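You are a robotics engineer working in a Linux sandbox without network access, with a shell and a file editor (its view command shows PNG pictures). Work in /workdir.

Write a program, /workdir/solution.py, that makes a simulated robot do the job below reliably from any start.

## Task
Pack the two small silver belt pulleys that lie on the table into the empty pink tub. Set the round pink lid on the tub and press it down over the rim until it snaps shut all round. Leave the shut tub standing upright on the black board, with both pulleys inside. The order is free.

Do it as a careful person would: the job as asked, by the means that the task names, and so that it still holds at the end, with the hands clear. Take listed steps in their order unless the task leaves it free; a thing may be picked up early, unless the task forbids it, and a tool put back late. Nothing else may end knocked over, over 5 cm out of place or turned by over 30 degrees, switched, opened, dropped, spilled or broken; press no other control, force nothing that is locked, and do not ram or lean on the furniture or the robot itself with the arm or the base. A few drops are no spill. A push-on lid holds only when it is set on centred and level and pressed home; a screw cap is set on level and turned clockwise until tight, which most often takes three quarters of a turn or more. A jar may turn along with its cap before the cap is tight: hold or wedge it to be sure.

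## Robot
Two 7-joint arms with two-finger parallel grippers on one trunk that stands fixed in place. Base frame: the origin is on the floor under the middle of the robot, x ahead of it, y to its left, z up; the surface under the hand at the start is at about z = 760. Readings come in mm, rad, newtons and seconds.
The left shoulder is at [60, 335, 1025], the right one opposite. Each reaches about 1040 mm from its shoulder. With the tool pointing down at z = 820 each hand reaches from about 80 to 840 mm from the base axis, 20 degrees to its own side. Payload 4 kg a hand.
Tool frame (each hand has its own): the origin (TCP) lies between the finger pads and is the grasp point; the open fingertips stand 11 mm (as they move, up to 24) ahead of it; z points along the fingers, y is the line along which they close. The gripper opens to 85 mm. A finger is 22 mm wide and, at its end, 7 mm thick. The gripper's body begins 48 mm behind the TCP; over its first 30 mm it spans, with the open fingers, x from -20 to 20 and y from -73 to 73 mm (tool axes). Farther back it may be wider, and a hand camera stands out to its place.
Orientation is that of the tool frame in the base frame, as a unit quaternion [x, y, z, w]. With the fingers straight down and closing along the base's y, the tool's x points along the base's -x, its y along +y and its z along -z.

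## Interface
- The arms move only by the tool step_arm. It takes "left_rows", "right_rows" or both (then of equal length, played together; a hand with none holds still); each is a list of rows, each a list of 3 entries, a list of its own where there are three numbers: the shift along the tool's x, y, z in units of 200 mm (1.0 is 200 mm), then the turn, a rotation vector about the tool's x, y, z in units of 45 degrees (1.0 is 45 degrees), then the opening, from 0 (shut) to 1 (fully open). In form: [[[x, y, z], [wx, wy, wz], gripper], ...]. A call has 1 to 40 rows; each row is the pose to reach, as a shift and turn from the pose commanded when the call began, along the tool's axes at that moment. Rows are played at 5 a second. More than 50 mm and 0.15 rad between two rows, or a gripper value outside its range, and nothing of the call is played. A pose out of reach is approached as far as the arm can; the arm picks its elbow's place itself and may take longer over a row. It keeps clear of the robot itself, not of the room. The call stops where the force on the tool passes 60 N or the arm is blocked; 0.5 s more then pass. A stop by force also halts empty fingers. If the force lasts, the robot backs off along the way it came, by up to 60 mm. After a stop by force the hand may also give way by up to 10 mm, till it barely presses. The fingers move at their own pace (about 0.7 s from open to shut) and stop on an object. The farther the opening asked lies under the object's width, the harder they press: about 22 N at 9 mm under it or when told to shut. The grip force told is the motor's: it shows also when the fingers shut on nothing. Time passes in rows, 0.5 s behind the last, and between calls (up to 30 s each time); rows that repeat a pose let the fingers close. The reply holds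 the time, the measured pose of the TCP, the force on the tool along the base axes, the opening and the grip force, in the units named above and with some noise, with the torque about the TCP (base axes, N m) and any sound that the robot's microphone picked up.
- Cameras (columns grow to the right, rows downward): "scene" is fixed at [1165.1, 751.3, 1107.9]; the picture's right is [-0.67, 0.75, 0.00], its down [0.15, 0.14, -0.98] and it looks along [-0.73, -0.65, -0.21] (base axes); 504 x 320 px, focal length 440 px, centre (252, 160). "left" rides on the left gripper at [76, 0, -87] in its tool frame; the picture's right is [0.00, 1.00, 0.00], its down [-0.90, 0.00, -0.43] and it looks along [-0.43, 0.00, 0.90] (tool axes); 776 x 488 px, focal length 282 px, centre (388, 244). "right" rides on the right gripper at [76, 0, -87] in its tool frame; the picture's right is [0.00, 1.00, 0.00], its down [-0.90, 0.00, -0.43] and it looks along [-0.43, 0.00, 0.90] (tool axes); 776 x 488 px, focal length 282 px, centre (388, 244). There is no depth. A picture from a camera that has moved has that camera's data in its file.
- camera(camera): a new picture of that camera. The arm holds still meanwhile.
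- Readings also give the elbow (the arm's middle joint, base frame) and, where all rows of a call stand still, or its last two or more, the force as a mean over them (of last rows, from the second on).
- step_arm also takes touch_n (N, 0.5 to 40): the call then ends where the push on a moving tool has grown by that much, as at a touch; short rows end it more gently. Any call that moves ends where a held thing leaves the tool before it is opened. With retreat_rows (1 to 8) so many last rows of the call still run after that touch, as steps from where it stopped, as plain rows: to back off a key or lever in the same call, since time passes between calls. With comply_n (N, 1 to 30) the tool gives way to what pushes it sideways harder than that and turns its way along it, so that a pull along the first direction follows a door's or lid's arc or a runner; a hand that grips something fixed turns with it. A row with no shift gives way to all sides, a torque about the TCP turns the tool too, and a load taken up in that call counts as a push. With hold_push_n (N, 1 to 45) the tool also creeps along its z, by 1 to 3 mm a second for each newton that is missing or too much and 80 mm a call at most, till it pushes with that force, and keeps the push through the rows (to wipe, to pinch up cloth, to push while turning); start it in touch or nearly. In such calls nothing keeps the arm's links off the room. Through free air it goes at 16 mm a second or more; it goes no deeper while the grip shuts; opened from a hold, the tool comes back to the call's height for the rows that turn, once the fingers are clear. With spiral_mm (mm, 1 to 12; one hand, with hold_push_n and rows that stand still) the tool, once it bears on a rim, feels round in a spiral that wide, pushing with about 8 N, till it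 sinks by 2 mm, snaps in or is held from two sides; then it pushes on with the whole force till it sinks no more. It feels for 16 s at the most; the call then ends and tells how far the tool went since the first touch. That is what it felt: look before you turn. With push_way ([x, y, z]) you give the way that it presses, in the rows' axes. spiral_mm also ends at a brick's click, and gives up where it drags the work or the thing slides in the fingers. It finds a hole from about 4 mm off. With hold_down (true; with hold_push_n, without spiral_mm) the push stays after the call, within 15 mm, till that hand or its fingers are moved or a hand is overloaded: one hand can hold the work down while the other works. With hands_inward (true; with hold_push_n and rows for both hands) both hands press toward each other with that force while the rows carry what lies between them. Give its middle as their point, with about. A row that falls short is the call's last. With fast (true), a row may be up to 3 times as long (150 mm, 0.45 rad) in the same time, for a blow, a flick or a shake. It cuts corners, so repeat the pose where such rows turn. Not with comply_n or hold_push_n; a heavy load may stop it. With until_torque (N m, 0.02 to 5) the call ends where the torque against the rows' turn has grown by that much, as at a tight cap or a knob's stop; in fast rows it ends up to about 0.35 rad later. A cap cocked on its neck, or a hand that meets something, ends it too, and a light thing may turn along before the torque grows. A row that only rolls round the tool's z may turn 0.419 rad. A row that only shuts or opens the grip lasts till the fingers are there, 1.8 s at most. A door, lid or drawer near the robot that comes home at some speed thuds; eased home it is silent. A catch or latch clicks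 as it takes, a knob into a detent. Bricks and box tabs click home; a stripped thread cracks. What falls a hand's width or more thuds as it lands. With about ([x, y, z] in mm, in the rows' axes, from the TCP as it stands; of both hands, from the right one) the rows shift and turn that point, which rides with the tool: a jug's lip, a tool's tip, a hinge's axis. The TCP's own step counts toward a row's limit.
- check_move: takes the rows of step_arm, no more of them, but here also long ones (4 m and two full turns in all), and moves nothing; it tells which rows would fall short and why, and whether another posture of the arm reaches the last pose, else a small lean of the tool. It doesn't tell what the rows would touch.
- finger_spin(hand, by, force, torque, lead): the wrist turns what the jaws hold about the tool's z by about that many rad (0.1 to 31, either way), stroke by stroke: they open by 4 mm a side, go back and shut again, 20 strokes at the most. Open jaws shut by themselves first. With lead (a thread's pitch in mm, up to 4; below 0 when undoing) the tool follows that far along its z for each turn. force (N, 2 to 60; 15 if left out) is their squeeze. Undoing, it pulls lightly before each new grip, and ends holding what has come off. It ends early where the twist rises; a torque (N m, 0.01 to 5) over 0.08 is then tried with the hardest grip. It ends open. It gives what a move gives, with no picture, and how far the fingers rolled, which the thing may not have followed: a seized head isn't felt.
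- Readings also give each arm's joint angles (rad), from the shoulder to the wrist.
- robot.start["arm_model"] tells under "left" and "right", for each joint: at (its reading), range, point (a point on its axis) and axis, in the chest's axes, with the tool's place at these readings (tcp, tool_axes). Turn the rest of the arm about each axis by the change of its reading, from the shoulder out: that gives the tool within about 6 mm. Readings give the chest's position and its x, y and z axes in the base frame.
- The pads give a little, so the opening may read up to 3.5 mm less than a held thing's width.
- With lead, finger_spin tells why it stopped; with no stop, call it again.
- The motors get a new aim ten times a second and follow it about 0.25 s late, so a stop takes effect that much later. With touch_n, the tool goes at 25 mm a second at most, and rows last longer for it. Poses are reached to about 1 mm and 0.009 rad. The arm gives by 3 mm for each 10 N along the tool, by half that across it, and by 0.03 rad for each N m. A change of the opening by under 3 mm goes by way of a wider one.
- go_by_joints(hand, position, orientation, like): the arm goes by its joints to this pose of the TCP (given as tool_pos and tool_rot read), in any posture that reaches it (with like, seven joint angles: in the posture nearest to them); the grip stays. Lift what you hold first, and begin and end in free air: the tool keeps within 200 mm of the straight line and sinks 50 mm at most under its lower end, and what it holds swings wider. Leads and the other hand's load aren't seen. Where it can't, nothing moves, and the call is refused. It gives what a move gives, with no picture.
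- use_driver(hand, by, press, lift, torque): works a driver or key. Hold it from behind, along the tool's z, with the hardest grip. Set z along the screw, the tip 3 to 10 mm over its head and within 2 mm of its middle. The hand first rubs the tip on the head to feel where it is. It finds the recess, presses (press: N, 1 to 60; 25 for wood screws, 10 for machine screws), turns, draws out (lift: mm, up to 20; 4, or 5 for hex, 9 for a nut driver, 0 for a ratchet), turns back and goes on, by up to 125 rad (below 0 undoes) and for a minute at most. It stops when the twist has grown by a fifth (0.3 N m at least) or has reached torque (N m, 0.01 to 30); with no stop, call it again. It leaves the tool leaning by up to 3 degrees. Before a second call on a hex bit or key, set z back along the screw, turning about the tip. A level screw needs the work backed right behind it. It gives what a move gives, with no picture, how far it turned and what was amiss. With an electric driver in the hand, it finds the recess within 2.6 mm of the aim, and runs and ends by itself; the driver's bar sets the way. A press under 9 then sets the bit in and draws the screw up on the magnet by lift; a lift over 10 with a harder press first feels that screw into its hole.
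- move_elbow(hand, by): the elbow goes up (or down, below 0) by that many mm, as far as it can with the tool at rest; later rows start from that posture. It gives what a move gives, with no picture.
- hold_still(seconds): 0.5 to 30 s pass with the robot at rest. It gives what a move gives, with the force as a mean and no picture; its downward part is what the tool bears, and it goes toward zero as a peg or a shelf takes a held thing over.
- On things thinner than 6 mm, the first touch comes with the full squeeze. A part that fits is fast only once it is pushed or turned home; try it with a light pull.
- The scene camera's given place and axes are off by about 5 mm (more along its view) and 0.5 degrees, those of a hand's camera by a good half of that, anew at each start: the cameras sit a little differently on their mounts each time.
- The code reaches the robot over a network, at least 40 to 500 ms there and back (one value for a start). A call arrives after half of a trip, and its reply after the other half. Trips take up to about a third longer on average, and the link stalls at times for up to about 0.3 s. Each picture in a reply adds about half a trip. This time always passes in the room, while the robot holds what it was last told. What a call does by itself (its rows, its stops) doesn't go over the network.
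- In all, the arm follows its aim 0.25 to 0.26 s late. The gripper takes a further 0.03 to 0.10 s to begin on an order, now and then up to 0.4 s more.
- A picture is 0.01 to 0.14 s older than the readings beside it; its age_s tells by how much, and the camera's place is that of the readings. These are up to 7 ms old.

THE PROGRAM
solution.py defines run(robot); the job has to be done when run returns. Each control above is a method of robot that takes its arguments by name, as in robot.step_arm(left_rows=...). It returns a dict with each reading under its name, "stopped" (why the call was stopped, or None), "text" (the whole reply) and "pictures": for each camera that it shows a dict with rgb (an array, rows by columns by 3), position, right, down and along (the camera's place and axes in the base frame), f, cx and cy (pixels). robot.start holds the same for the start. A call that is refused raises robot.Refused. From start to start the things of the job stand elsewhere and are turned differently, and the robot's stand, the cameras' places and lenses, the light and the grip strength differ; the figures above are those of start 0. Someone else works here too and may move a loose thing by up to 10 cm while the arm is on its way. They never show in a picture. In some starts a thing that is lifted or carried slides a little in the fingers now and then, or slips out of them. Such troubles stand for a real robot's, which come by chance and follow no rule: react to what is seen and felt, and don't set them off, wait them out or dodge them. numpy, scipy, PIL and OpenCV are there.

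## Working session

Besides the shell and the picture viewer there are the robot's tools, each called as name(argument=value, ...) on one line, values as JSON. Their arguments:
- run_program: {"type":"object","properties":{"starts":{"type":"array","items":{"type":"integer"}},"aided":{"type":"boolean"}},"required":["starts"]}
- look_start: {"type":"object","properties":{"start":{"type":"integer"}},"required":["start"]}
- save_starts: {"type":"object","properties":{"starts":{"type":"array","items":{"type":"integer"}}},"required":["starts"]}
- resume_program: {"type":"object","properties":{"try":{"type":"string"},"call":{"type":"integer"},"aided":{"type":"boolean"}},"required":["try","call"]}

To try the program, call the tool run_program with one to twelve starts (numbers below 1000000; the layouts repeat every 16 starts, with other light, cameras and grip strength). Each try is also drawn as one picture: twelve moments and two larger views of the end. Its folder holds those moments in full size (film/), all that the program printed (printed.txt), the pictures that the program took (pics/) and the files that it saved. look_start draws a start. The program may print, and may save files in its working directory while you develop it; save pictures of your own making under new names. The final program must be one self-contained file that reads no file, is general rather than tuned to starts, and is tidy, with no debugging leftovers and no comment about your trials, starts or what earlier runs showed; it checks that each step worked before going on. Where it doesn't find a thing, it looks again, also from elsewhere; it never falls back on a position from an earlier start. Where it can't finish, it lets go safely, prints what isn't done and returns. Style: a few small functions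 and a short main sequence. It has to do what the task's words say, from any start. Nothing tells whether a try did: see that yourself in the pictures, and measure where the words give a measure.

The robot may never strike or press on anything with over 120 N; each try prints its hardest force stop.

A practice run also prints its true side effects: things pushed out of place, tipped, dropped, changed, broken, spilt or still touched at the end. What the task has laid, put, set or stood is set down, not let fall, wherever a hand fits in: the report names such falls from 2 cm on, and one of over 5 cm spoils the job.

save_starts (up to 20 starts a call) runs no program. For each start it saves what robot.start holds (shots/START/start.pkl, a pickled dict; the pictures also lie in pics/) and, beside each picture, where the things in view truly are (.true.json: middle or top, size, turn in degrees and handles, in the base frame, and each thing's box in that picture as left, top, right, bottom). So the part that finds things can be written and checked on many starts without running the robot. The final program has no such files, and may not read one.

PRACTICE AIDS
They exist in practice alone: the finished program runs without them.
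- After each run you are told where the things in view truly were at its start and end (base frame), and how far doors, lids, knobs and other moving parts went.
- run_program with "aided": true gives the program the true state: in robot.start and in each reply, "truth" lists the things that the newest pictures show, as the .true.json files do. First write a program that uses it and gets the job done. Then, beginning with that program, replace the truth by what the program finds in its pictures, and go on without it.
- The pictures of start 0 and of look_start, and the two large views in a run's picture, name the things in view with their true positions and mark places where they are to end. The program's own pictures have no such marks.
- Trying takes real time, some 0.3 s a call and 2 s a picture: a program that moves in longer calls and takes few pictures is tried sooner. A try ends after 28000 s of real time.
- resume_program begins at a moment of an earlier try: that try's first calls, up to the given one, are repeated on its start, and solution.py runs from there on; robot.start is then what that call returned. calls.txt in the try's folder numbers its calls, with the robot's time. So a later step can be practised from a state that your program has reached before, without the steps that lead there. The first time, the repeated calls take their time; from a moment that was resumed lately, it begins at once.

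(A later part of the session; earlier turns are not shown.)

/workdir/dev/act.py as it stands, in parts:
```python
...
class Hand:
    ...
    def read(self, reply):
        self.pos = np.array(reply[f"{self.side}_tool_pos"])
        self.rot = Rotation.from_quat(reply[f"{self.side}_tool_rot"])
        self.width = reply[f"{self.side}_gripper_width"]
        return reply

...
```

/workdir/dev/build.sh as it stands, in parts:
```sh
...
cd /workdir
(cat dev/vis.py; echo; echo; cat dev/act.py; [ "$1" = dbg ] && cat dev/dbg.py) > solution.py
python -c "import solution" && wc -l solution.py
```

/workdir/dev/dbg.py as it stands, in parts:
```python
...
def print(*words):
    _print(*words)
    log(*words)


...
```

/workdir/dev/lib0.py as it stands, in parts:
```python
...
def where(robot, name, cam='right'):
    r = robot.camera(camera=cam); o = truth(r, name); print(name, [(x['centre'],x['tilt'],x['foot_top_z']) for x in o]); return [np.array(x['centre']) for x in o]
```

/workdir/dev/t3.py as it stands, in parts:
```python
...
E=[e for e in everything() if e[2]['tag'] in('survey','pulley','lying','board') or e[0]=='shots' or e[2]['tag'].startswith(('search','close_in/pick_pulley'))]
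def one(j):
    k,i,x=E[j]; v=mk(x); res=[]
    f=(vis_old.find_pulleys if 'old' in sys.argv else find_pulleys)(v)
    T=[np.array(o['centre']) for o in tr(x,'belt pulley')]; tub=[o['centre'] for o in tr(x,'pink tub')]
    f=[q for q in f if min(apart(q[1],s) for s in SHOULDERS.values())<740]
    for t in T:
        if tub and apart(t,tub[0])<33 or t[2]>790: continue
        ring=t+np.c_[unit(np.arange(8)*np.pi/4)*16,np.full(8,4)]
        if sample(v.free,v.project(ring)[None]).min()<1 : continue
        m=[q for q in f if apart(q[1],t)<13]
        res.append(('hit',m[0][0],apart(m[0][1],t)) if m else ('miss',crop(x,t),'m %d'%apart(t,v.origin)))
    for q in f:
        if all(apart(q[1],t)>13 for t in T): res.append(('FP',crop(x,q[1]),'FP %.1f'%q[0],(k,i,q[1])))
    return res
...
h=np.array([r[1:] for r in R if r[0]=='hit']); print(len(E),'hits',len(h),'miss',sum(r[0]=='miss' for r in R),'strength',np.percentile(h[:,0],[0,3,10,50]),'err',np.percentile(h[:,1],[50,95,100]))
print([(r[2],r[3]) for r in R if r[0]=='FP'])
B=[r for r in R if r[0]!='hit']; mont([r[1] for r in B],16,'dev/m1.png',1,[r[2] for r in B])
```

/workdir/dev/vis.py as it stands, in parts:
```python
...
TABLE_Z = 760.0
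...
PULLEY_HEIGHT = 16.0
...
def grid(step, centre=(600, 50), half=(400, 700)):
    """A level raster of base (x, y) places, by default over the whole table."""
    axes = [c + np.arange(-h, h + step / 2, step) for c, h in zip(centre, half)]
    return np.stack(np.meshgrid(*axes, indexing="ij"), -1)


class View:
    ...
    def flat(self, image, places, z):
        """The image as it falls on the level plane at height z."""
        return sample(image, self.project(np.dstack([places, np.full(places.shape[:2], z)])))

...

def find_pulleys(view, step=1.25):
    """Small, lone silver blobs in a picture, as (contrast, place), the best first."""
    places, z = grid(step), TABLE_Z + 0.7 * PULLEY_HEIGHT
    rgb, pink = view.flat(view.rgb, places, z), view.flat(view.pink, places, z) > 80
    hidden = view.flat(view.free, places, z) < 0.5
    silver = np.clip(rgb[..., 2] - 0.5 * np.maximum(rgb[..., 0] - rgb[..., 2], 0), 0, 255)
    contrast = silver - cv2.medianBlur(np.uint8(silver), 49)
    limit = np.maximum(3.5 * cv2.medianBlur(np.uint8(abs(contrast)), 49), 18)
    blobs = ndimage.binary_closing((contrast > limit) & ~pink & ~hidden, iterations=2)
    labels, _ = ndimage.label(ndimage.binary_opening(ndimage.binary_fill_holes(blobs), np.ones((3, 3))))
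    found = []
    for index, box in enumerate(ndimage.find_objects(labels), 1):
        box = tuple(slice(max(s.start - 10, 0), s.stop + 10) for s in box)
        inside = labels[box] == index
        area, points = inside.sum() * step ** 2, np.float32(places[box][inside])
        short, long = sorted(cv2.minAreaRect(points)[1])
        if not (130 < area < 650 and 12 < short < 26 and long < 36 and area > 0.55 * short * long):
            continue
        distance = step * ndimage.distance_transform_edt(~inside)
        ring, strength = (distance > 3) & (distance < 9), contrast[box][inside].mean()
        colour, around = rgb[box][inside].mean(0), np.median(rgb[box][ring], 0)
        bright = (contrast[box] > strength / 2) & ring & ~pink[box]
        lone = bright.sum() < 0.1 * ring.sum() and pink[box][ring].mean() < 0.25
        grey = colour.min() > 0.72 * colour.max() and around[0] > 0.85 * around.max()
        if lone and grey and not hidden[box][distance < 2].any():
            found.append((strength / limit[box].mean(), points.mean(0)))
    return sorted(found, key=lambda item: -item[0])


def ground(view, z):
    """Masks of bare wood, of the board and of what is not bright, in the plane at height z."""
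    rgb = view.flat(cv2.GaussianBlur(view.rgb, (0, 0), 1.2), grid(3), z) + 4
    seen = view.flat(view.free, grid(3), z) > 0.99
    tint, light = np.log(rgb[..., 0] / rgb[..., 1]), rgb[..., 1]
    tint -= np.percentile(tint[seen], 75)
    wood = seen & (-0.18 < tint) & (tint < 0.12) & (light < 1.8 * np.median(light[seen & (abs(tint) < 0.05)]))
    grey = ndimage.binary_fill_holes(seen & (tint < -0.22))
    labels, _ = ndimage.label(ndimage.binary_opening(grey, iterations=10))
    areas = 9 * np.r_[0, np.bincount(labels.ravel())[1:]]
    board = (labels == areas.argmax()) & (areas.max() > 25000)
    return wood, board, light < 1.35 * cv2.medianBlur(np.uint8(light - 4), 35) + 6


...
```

View /workdir/dev/m1.png

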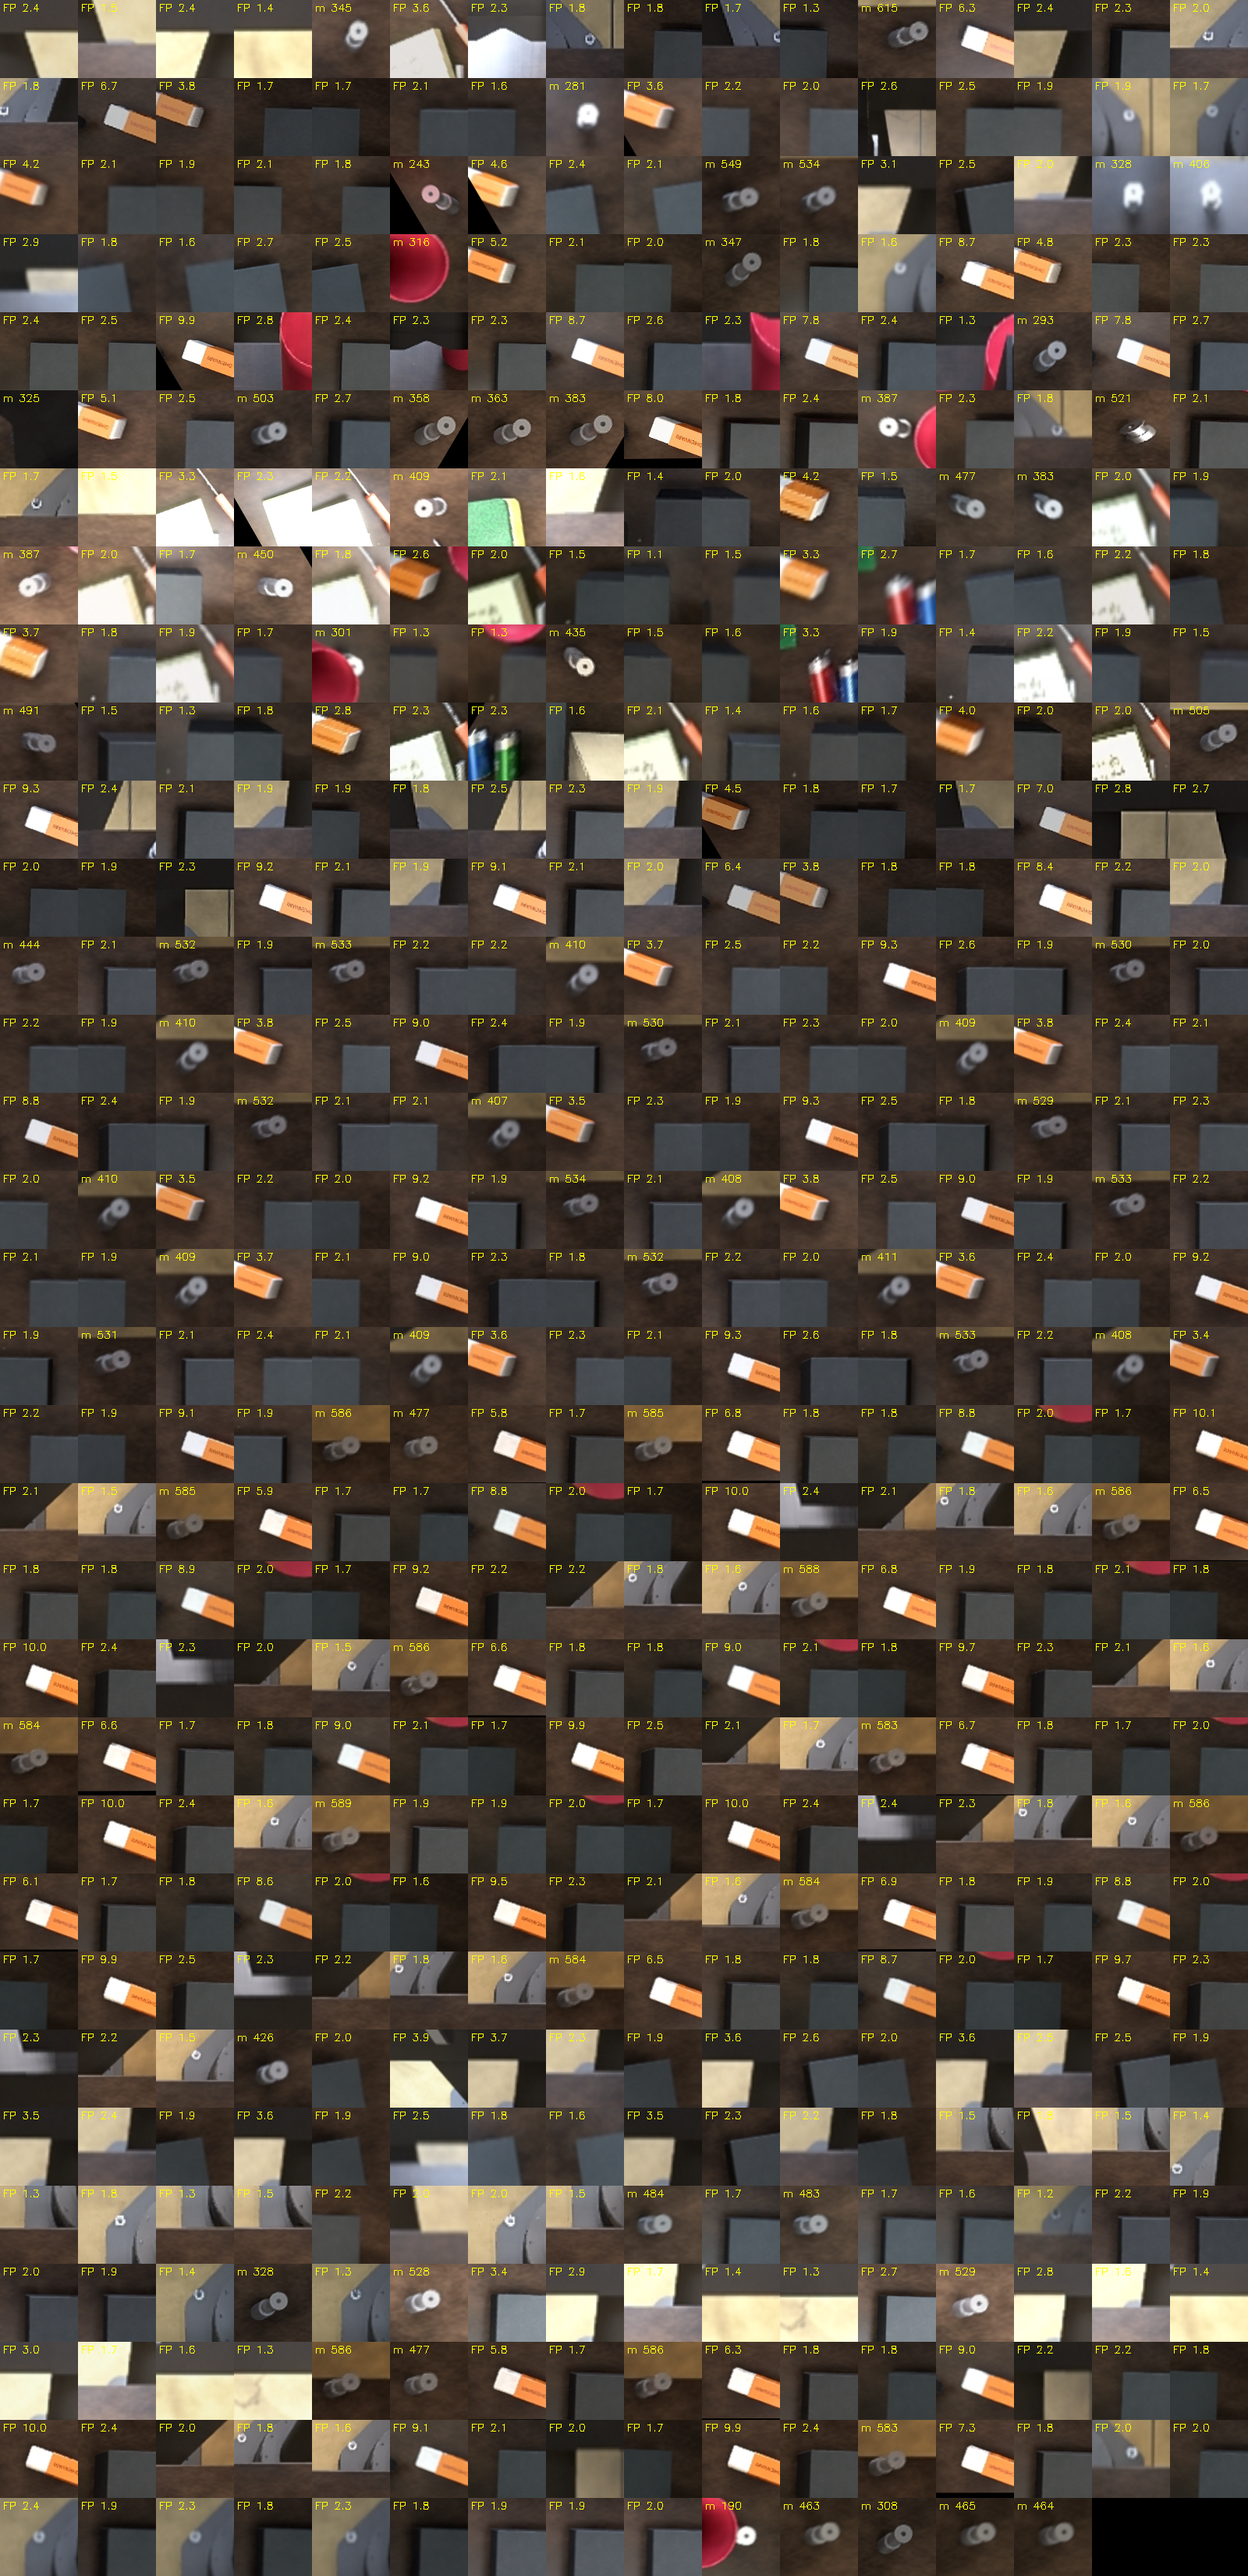

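```bash
cd /workdir; python - <<'EOF'
s=open('dev/vis.py').read()
a=s.index('def find_pulleys'); b=s.index('def ground(')
s=s[:a]+'''def find_pulleys(view, step=1.25):
    """Small, lone silver blobs in a picture, as (contrast, place), the best first."""
    places, z = grid(step), TABLE_Z + 0.7 * PULLEY_HEIGHT
    rgb, pink = view.flat(view.rgb, places, z), view.flat(view.pink, places, z) > 80
    hidden = view.flat(view.free, places, z) < 0.5
    r, g, b = rgb.transpose(2, 0, 1)
    floor = (g - 3 < r) & (r < 1.4 * g) & (b < 0.86 * g)
    contrast = rgb - cv2.medianBlur(np.uint8(rgb), 49)
    limit = np.maximum(4.0 * cv2.medianBlur(np.uint8(abs(contrast).max(2)), 49), 16)
    blobs = ndimage.binary_closing((contrast[..., 1:].max(2) > limit) & ~pink & ~hidden, iterations=2)
    labels, _ = ndimage.label(ndimage.binary_opening(ndimage.binary_fill_holes(blobs), np.ones((3, 3))))
    found = []
    for index, box in enumerate(ndimage.find_objects(labels), 1):
        box = tuple(slice(max(s.start - 10, 0), s.stop + 10) for s in box)
        inside = labels[box] == index
        area, points = inside.sum() * step ** 2, np.float32(places[box][inside])
        short, long = sorted(cv2.minAreaRect(points)[1])
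        if not (130 < area < 650 and 12 < short < 26 and long < 36 and area > 0.55 * short * long):
            continue
        distance = step * ndimage.distance_transform_edt(~inside)
        ring = (distance > 3) & (distance < 9)
        colour, around = rgb[box][inside].mean(0), np.median(rgb[box][ring], 0)
        r, g, b = colour - around
        bright = ring & ~pink[box] & (rgb[box].max(2) > (colour.max() + around.max()) / 2)
        lone = np.mean((bright * np.where(floor[box], 0.25, 1) + 0.25 * pink[box])[ring]) < 0.1
        silver = b > 0.7 * max(r, g) and min(r, g) > 0.45 * b
        if lone and silver and not hidden[box][distance < 2].any() and around[0] > 0.88 * around.max():
            found.append((b / limit[box].mean(), points.mean(0)))
    return sorted(found, key=lambda item: -item[0])


'''+s[b:]
open('dev/vis.py','w').write(s)
s=open('dev/t3.py').read()
s=s.replace("def one(j):","E=[e for e in E if not (e[0] in('011_start11','011_start3','015_start3') and e[1]>16)]\ndef one(j):")
s=s.replace("print([(r[2],r[3]) for r in R if r[0]=='FP'])","F=[r for r in R if r[0]=='FP']; print(len(F),'FPs',[(r[2],r[3][2].round().tolist()) for r in F][:12])")
s=s.replace("B=[r for r in R if r[0]!='hit']","B=[r for r in R if r[0]=='FP'][:32]+[r for r in R if r[0]=='miss' and int(r[2][2:])<400][:48]")
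open('dev/t3.py','w').write(s)
EOF
python dev/t3.py old; python dev/t3.py
```

```text
204 hits 227 miss 37 strength [1.9 3.  3.6 6.2] err [ 2.9  7.9 11.9]
3 FPs [('FP 2.7', [423.0, 247.0]), ('FP 1.6', [771.0, -419.0]), ('FP 2.1', [780.0, -365.0])]
204 hits 241 miss 23 strength [1.9 2.7 3.4 6.1] err [ 2.9  8.6 11.9]
13 FPs [('FP 2.7', [240.0, 184.0]), ('FP 2.7', [241.0, -185.0]), ('FP 0.7', [383.0, -4.0]), ('FP 0.8', [767.0, 501.0]), ('FP 0.9', [637.0, 509.0]), ('FP 0.8', [765.0, 496.0]), ('FP 2.7', [423.0, 247.0]), ('FP 2.1', [780.0, -365.0]), ('FP 1.8', [379.0, 182.0]), ('FP 0.6', [341.0, -364.0]), ('FP 0.5', [229.0, -38.0]), ('FP 0.8', [764.0, 491.0])]
```

View /workdir/dev/m1.png

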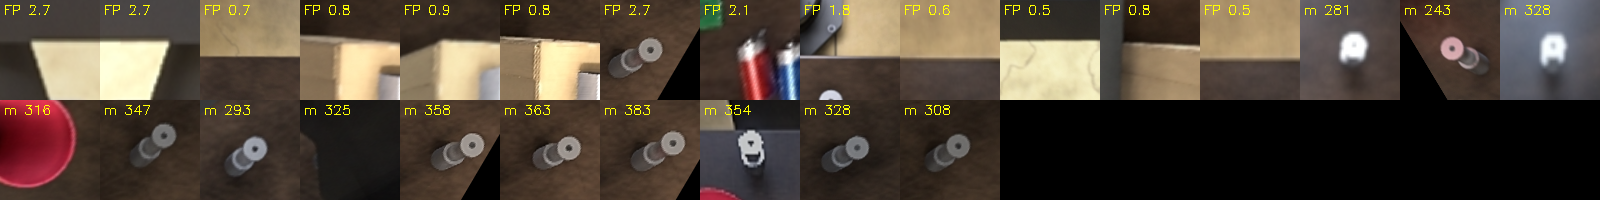

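```bash
cd /workdir/dev && cat build.sh && cat vis.py
```

```text
#!/bin/bash
cd /workdir
(cat dev/vis.py; echo; echo; cat dev/act.py; [ "$1" = dbg ] && cat dev/dbg.py) > solution.py
python -c "import solution" && wc -l solution.py
import cv2
import numpy as np
from scipy import ndimage
from scipy.optimize import least_squares
from scipy.spatial.transform import Rotation

# Sizes in mm.  A round thing is a profile of (height, radius) pairs; its pose is
# (x, y, z of its foot, tilt about x, tilt about y), the tilts in 1/100 rad.
TABLE_Z = 760.0
TUB = np.array([(0, 26.0), (66, 32.4), (66.5, 33.0), (71.5, 33.0)])
LID = np.array([(0, 36.1), (7.4, 36.1), (9.0, 35.1)])
LID_SEAT = 66.3
SHUT_TUB = np.vstack([TUB[:2], LID + [LID_SEAT, 0]])
RIM_Z, BOARD_Z = TABLE_Z + TUB[-1, 0], TABLE_Z + 17
PULLEY_HEIGHT = 16.0
SHOULDERS = {"left": np.array([60.0, 335.0]), "right": np.array([60.0, -335.0])}
MIDDLE = np.array([470.0, 0.0])
REACH, EASY_REACH = 725.0, 670.0
AHEAD = np.pi
EDGE_BLOOM = 0.65
TRAVEL_Z, CARRY_HEIGHT = 900.0, 25.0
POSTURE = [0, 0.4, 0, 1.3, 0, 1.45, 0]
STILL = (np.zeros(3), np.zeros(3))
TABLE_VIEWS = [("right", 490, -150, 1100), ("left", 490, 200, 1100), ("left", 630, 80, 1000),
               ("right", 630, -250, 1000), ("left", 400, 80, 980), ("left", 520, 450, 1000),
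               ("right", 420, -400, 1000)]
BOARD_VIEWS = [("left", 660, 220, 1080), ("left", 700, 300, 1020), ("left", 560, 150, 1080)]
MOST_SETBACKS = 12


def unit(angle):
    return np.stack([np.cos(angle), np.sin(angle)], -1)


def apart(a, b):
    """Level distance between places."""
    return np.linalg.norm(np.asarray(a)[..., :2] - np.asarray(b)[..., :2], axis=-1)


def tip_length(width):
    """How far the fingertips stand ahead of the TCP at this opening."""
    return np.sqrt(57.5 ** 2 - (width / 2 - 5.7) ** 2) - 33


def sample(image, pixels):
    pixels = np.float32(np.clip(pixels, -9999, 9999))
    return cv2.remap(image, pixels[..., 0], pixels[..., 1], cv2.INTER_LINEAR)


def grid(step, centre=(600, 50), half=(400, 700)):
    """A level raster of base (x, y) places, by default over the whole table."""
    axes = [c + np.arange(-h, h + step / 2, step) for c, h in zip(centre, half)]
    return np.stack(np.meshgrid(*axes, indexing="ij"), -1)


class View:
    """One picture of a hand camera with its geometry."""

    def __init__(self, picture, tool_pos, tool_rot, width, mount):
        self.picture = picture
        self.f, self.centre = picture["f"], np.array([picture["cx"], picture["cy"]]) - 0.5
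        self.set_mount(np.zeros(6) if mount is None else mount)
        self.tolerance = 2.7 if mount is None else 1.6
        self.rgb = cv2.GaussianBlur(picture["rgb"].astype(np.float32), (0, 0), 0.7)
        r, g, b = self.rgb.transpose(2, 0, 1)
        self.pink = np.minimum(r - g + 1.3 * (b - g), 3 * (r - g))
        self.white = max(np.percentile(r, 99.9), 180)
        self.pale = np.float32((r > 0.93 * self.white) & (b > g - 8))
        self.free = self.beside_fingers(tool_pos, tool_rot, width)

    def set_mount(self, mount):
        """Correct the camera's given place by a shift (mm) and a turn (mrad) in its own axes."""
        axes = np.array([self.picture[k] for k in ("right", "down", "along")]).T
        self.origin = self.picture["position"] + axes @ mount[:3]
        self.axes = axes @ Rotation.from_rotvec(mount[3:] / 1000).as_matrix()

    def project(self, points):
        p = (points - self.origin) @ self.axes
        return self.centre + self.f * p[..., :2] / np.maximum(p[..., 2:], 1e-3)

    def rays(self, pixels):
        return np.c_[(pixels - self.centre) / self.f, np.ones(len(pixels))] @ self.axes.T

    def pixel_size(self, point):
        return max((point - self.origin) @ self.axes[:, 2], 20) / self.f

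    def flat(self, image, places, z):
        """The image as it falls on the level plane at height z."""
        return sample(image, self.project(np.dstack([places, np.full(places.shape[:2], z)])))

    def beside_fingers(self, tool_pos, tool_rot, width):
        """Mask of the pixels that the gripper does not hide."""
        free = np.ones(self.pink.shape, np.uint8)
        gap, tip = width / 2, tip_length(width)
        pad = [(12, gap, tip + 1), (12, gap + 9, tip + 1), (14, gap, tip - 40), (14, gap + 15, tip - 40)]
        links = [(15, gap + 2, tip - 38), (15, gap + 32, tip - 47), (20, 66, -60), (20, 8, -62)]
        palm = [(22, 0, -66), (22, 40, -66), (38, 0, -75), (38, 40, -75)]
        for part in (pad, links, palm):
            for side in (1, -1):
                corners = [(x * s, y * side, z) for x, y, z in part for s in (1, -1)]
                pixels = self.project(tool_pos + tool_rot.apply(corners))
                cv2.fillConvexPoly(free, cv2.convexHull(np.int32(pixels)), 0)
        return np.float32(cv2.erode(free, np.ones((7, 7)), borderValue=0))


def attitude(pose):
    return Rotation.from_rotvec([pose[3] / 100, pose[4] / 100, 0])


def miss(view, pixels, shape, pose):
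    """By how many mm the rays through these pixels pass outside a round thing."""
    turn = attitude(pose).inv()
    origin, rays = turn.apply(view.origin - pose[:3]), turn.apply(view.rays(pixels))
    heights = np.union1d(np.linspace(0, shape[-1, 0], 25), shape[:, 0])
    hits = origin[:2] + rays[:, None, :2] / rays[:, None, 2:] * (heights - origin[2])[:, None]
    return (np.linalg.norm(hits, axis=2) - np.interp(heights, *shape.T)).min(1)


def outline(view, shape, pose, count=120):
    """Pixels along the silhouette that a round thing would have, with outward normals."""
    ring = unit(np.linspace(0, 2 * np.pi, 90, endpoint=False))
    points = np.vstack([np.c_[ring * r, np.full(len(ring), z)] for z, r in shape])
    hull = cv2.convexHull(np.float32(view.project(attitude(pose).apply(points) + pose[:3])))[:, 0]
    hull = np.vstack([hull, hull[:1]])
    arc = np.r_[0, np.cumsum(np.linalg.norm(np.diff(hull, axis=0), axis=1))]
    at = np.linspace(0, arc[-1], count, endpoint=False)
    line = np.stack([np.interp(at, arc, hull[:, k]) for k in (0, 1)], 1)
    tangent = np.roll(line, -1, 0) - np.roll(line, 1, 0)
    normal = tangent[:, ::-1] * [1, -1] / (np.linalg.norm(tangent, axis=1, keepdims=True) + 1e-9)
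    return line, normal


def edge_pixels(view, shape, pose, span):
    """The outer edge of a pink thing within span mm of its outline, and how much is in sight."""
    line, normal = outline(view, shape, pose)
    span = max(3.0, span / view.pixel_size(pose[:3] + [0, 0, shape[-1, 0]]))
    probes = line[:, None] + normal[:, None] * np.arange(span + EDGE_BLOOM, -span, -0.25)[:, None]
    level = np.minimum(view.rgb[..., 0] + np.maximum(view.pink, 0), 1.15 * view.white)
    rise = 4 * ndimage.gaussian_filter1d(sample(level, probes), 2, order=1)
    rise *= sample(view.pink, probes - 2 * normal[:, None]) > -15
    peak = (rise == ndimage.maximum_filter1d(rise, 5)) & (rise > np.maximum(rise.max(1, keepdims=True) / 2, 8))
    peak[:, [0, -1]] = False
    in_sight = sample(view.free, line[None])[0] > 0.99
    found = in_sight & peak.any(1)
    return probes[found, peak.argmax(1)[found]] - EDGE_BLOOM * normal[found], in_sight.sum()


def fit(view, shape, pose, free=2):
    """Refine the first `free` numbers of a pose; also gives the share of the outline that agrees."""
    pose = np.array(pose, float)
    for span in (8, 4, 3):
        pixels, in_sight = edge_pixels(view, shape, pose, span)
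        if len(pixels) < 20:
            return pose, 0.0
        pose[:free] = least_squares(lambda p: miss(view, pixels, shape, np.r_[p, pose[free:]]),
                                    pose[:free], loss="cauchy", f_scale=span / 5).x
    tolerance = max(view.tolerance, view.pixel_size(pose[:3]))
    return pose, np.sum(abs(miss(view, pixels, shape, pose)) < tolerance) / max(in_sight, 90)


def find_pink(view, shape, foot_z=TABLE_Z):
    """Upright pink things of this shape in a picture, as (agreement, pose), the best first."""
    places, (top, radius) = grid(2), shape[-1]
    pink = view.flat(view.pink, places, foot_z + top) > 50
    hidden = view.flat(view.free, places, foot_z + top) < 0.5
    pink &= ~hidden
    body = ndimage.binary_fill_holes(ndimage.binary_closing(
        pink | (view.flat(view.pale, places, foot_z + top) > 0.5) & ~hidden, iterations=2))
    window = int(radius / 1.5)
    depth = np.minimum(2 * ndimage.distance_transform_edt(body | hidden), radius + 3)
    depth = (depth + 20 * ndimage.uniform_filter(np.float32(body), window)) * body * (depth > 0.7 * radius)
    depth *= ndimage.uniform_filter(np.float32(pink), int(radius * 1.2)) > 0.04
    found = []
    while depth.max() > 0 and len(found) < 6:
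        place = places[np.unravel_index(depth.argmax(), depth.shape)]
        depth[apart(places, place) < radius] = 0
        found.append(fit(view, shape, np.r_[place, foot_z, 0, 0])[::-1])
    return sorted(found, key=lambda item: -item[0])


def calibrate(views, shape, pose):
    """The camera's mount error, from pictures of one upright thing taken from several sides."""
    def errors(p):
        for view in views:
            view.set_mount(p[:6])
        gaps = [miss(v, q, shape, np.r_[p[6:], pose[2:]]) for v, q in zip(views, pixels)]
        return np.concatenate(gaps + [p[:3] / 3, p[3:6] / 5])

    guess = np.r_[np.zeros(6), pose[:2]]
    for loss in ("soft_l1", "cauchy"):
        pixels = [edge_pixels(v, shape, fit(v, shape, np.r_[guess[6:], pose[2:]], 3)[0], 3)[0] for v in views]
        guess = least_squares(errors, guess, loss=loss, f_scale=0.5).x
        gaps = errors(guess)
    good = min(map(len, pixels)) > 50 and np.mean(abs(gaps) < 0.8) > 0.7
    return guess[:6] if good else None


def find_pulleys(view, step=1.25):
    """Small, lone silver blobs in a picture, as (contrast, place), the best first."""
    places, z = grid(step), TABLE_Z + 0.7 * PULLEY_HEIGHT
    rgb, pink = view.flat(view.rgb, places, z), view.flat(view.pink, places, z) > 80
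    hidden = view.flat(view.free, places, z) < 0.5
    r, g, b = rgb.transpose(2, 0, 1)
    floor = (g - 3 < r) & (r < 1.4 * g) & (b < 0.86 * g)
    contrast = rgb - cv2.medianBlur(np.uint8(rgb), 49)
    limit = np.maximum(4.0 * cv2.medianBlur(np.uint8(abs(contrast).max(2)), 49), 16)
    blobs = ndimage.binary_closing((contrast[..., 1:].max(2) > limit) & ~pink & ~hidden, iterations=2)
    labels, _ = ndimage.label(ndimage.binary_opening(ndimage.binary_fill_holes(blobs), np.ones((3, 3))))
    found = []
    for index, box in enumerate(ndimage.find_objects(labels), 1):
        box = tuple(slice(max(s.start - 10, 0), s.stop + 10) for s in box)
        inside = labels[box] == index
        area, points = inside.sum() * step ** 2, np.float32(places[box][inside])
        short, long = sorted(cv2.minAreaRect(points)[1])
        if not (130 < area < 650 and 12 < short < 26 and long < 36 and area > 0.55 * short * long):
            continue
        distance = step * ndimage.distance_transform_edt(~inside)
        ring = (distance > 3) & (distance < 9)
        colour, around = rgb[box][inside].mean(0), np.median(rgb[box][ring], 0)
        r, g, b = colour - around
        bright = ring & ~pink[box] & (rgb[box].max(2) > (colour.max() + around.max()) / 2)
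        lone = np.mean((bright * np.where(floor[box], 0.25, 1) + 0.25 * pink[box])[ring]) < 0.1
        silver = b > 0.7 * max(r, g) and min(r, g) > 0.45 * b
        if lone and silver and not hidden[box][distance < 2].any() and around[0] > 0.88 * around.max():
            found.append((b / limit[box].mean(), points.mean(0)))
    return sorted(found, key=lambda item: -item[0])


def ground(view, z):
    """Masks of bare wood, of the board and of what is not bright, in the plane at height z."""
    rgb = view.flat(cv2.GaussianBlur(view.rgb, (0, 0), 1.2), grid(3), z) + 4
    seen = view.flat(view.free, grid(3), z) > 0.99
    tint, light = np.log(rgb[..., 0] / rgb[..., 1]), rgb[..., 1]
    tint -= np.percentile(tint[seen], 75)
    wood = seen & (-0.18 < tint) & (tint < 0.12) & (light < 1.8 * np.median(light[seen & (abs(tint) < 0.05)]))
    grey = ndimage.binary_fill_holes(seen & (tint < -0.22))
    labels, _ = ndimage.label(ndimage.binary_opening(grey, iterations=10))
    areas = 9 * np.r_[0, np.bincount(labels.ravel())[1:]]
    board = (labels == areas.argmax()) & (areas.max() > 25000)
    return wood, board, light < 1.35 * cv2.medianBlur(np.uint8(light - 4), 35) + 6


def roomy_spot(mask, wish, least, enough):
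    """The place in a mask with enough room round it that is nearest to the wished one, or None."""
    places, room = grid(3), 3 * ndimage.distance_transform_edt(mask)
    score = np.minimum(room, enough) - 0.05 * apart(places, wish)
    score[(room < least) | (apart(places, SHOULDERS["left"]) > REACH - 25)] = -np.inf
    return places[np.unravel_index(score.argmax(), score.shape)] if np.isfinite(score.max()) else None


def find_table_spot(view):
    """A bare place on the table that both hands reach."""
    wood, _, plain = ground(view, TABLE_Z)
    spot = roomy_spot(wood & plain, MIDDLE, 48, 85)
    return spot if spot is not None and apart(spot, MIDDLE) < 130 else None


def find_board_spot(view):
    """A bare place on the board that the left hand reaches."""
    _, board, plain = ground(view, BOARD_Z)
    return roomy_spot(board & plain, grid(3)[board].mean(0), 38, 62) if board.any() else None


def clear_yaw(view, place, inner, outer):
    """The yaw at which the fingers, from inner to outer mm beside a place, come down on the barest ground."""
    usual = np.median(view.flat(view.rgb, grid(3, place[:2], (90, 90)), TABLE_Z).reshape(-1, 3), 0)
    clutter = np.clip(abs(view.rgb - usual).max(2) / usual.max() - 0.3, 0, 0.5) + (view.pink > 50)
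    fingers = np.hstack([grid(2, (0, s * (outer + inner) / 2), (22, (outer - inner) / 2)) for s in (1, -1)])

    def cost(yaw):
        places = place[:2] + fingers @ [unit(yaw), unit(yaw + np.pi / 2)]
        return view.flat(clutter, places, TABLE_Z + 8).mean() + 0.002 * abs(yaw - AHEAD)
    return min(AHEAD + np.radians(np.arange(-85, 86, 5)), key=cost)


def tub_floor(view, tub):
    """The inside of the tub as seen from above, in logarithms of its colours."""
    return np.log(view.flat(view.rgb, grid(1, tub[:2], (30, 30)), tub[2] + 14) + 15)


def changed_area(before, after):
    """How many square mm of the tub's floor look different."""
    near = np.ones((3, 3))
    change = np.maximum(after - cv2.dilate(before, near), cv2.erode(before, near) - after).max(2)
    return np.sum((change > 0.2) & (apart(grid(1, (0, 0), (30, 30)), (0, 0)) < 27))
```

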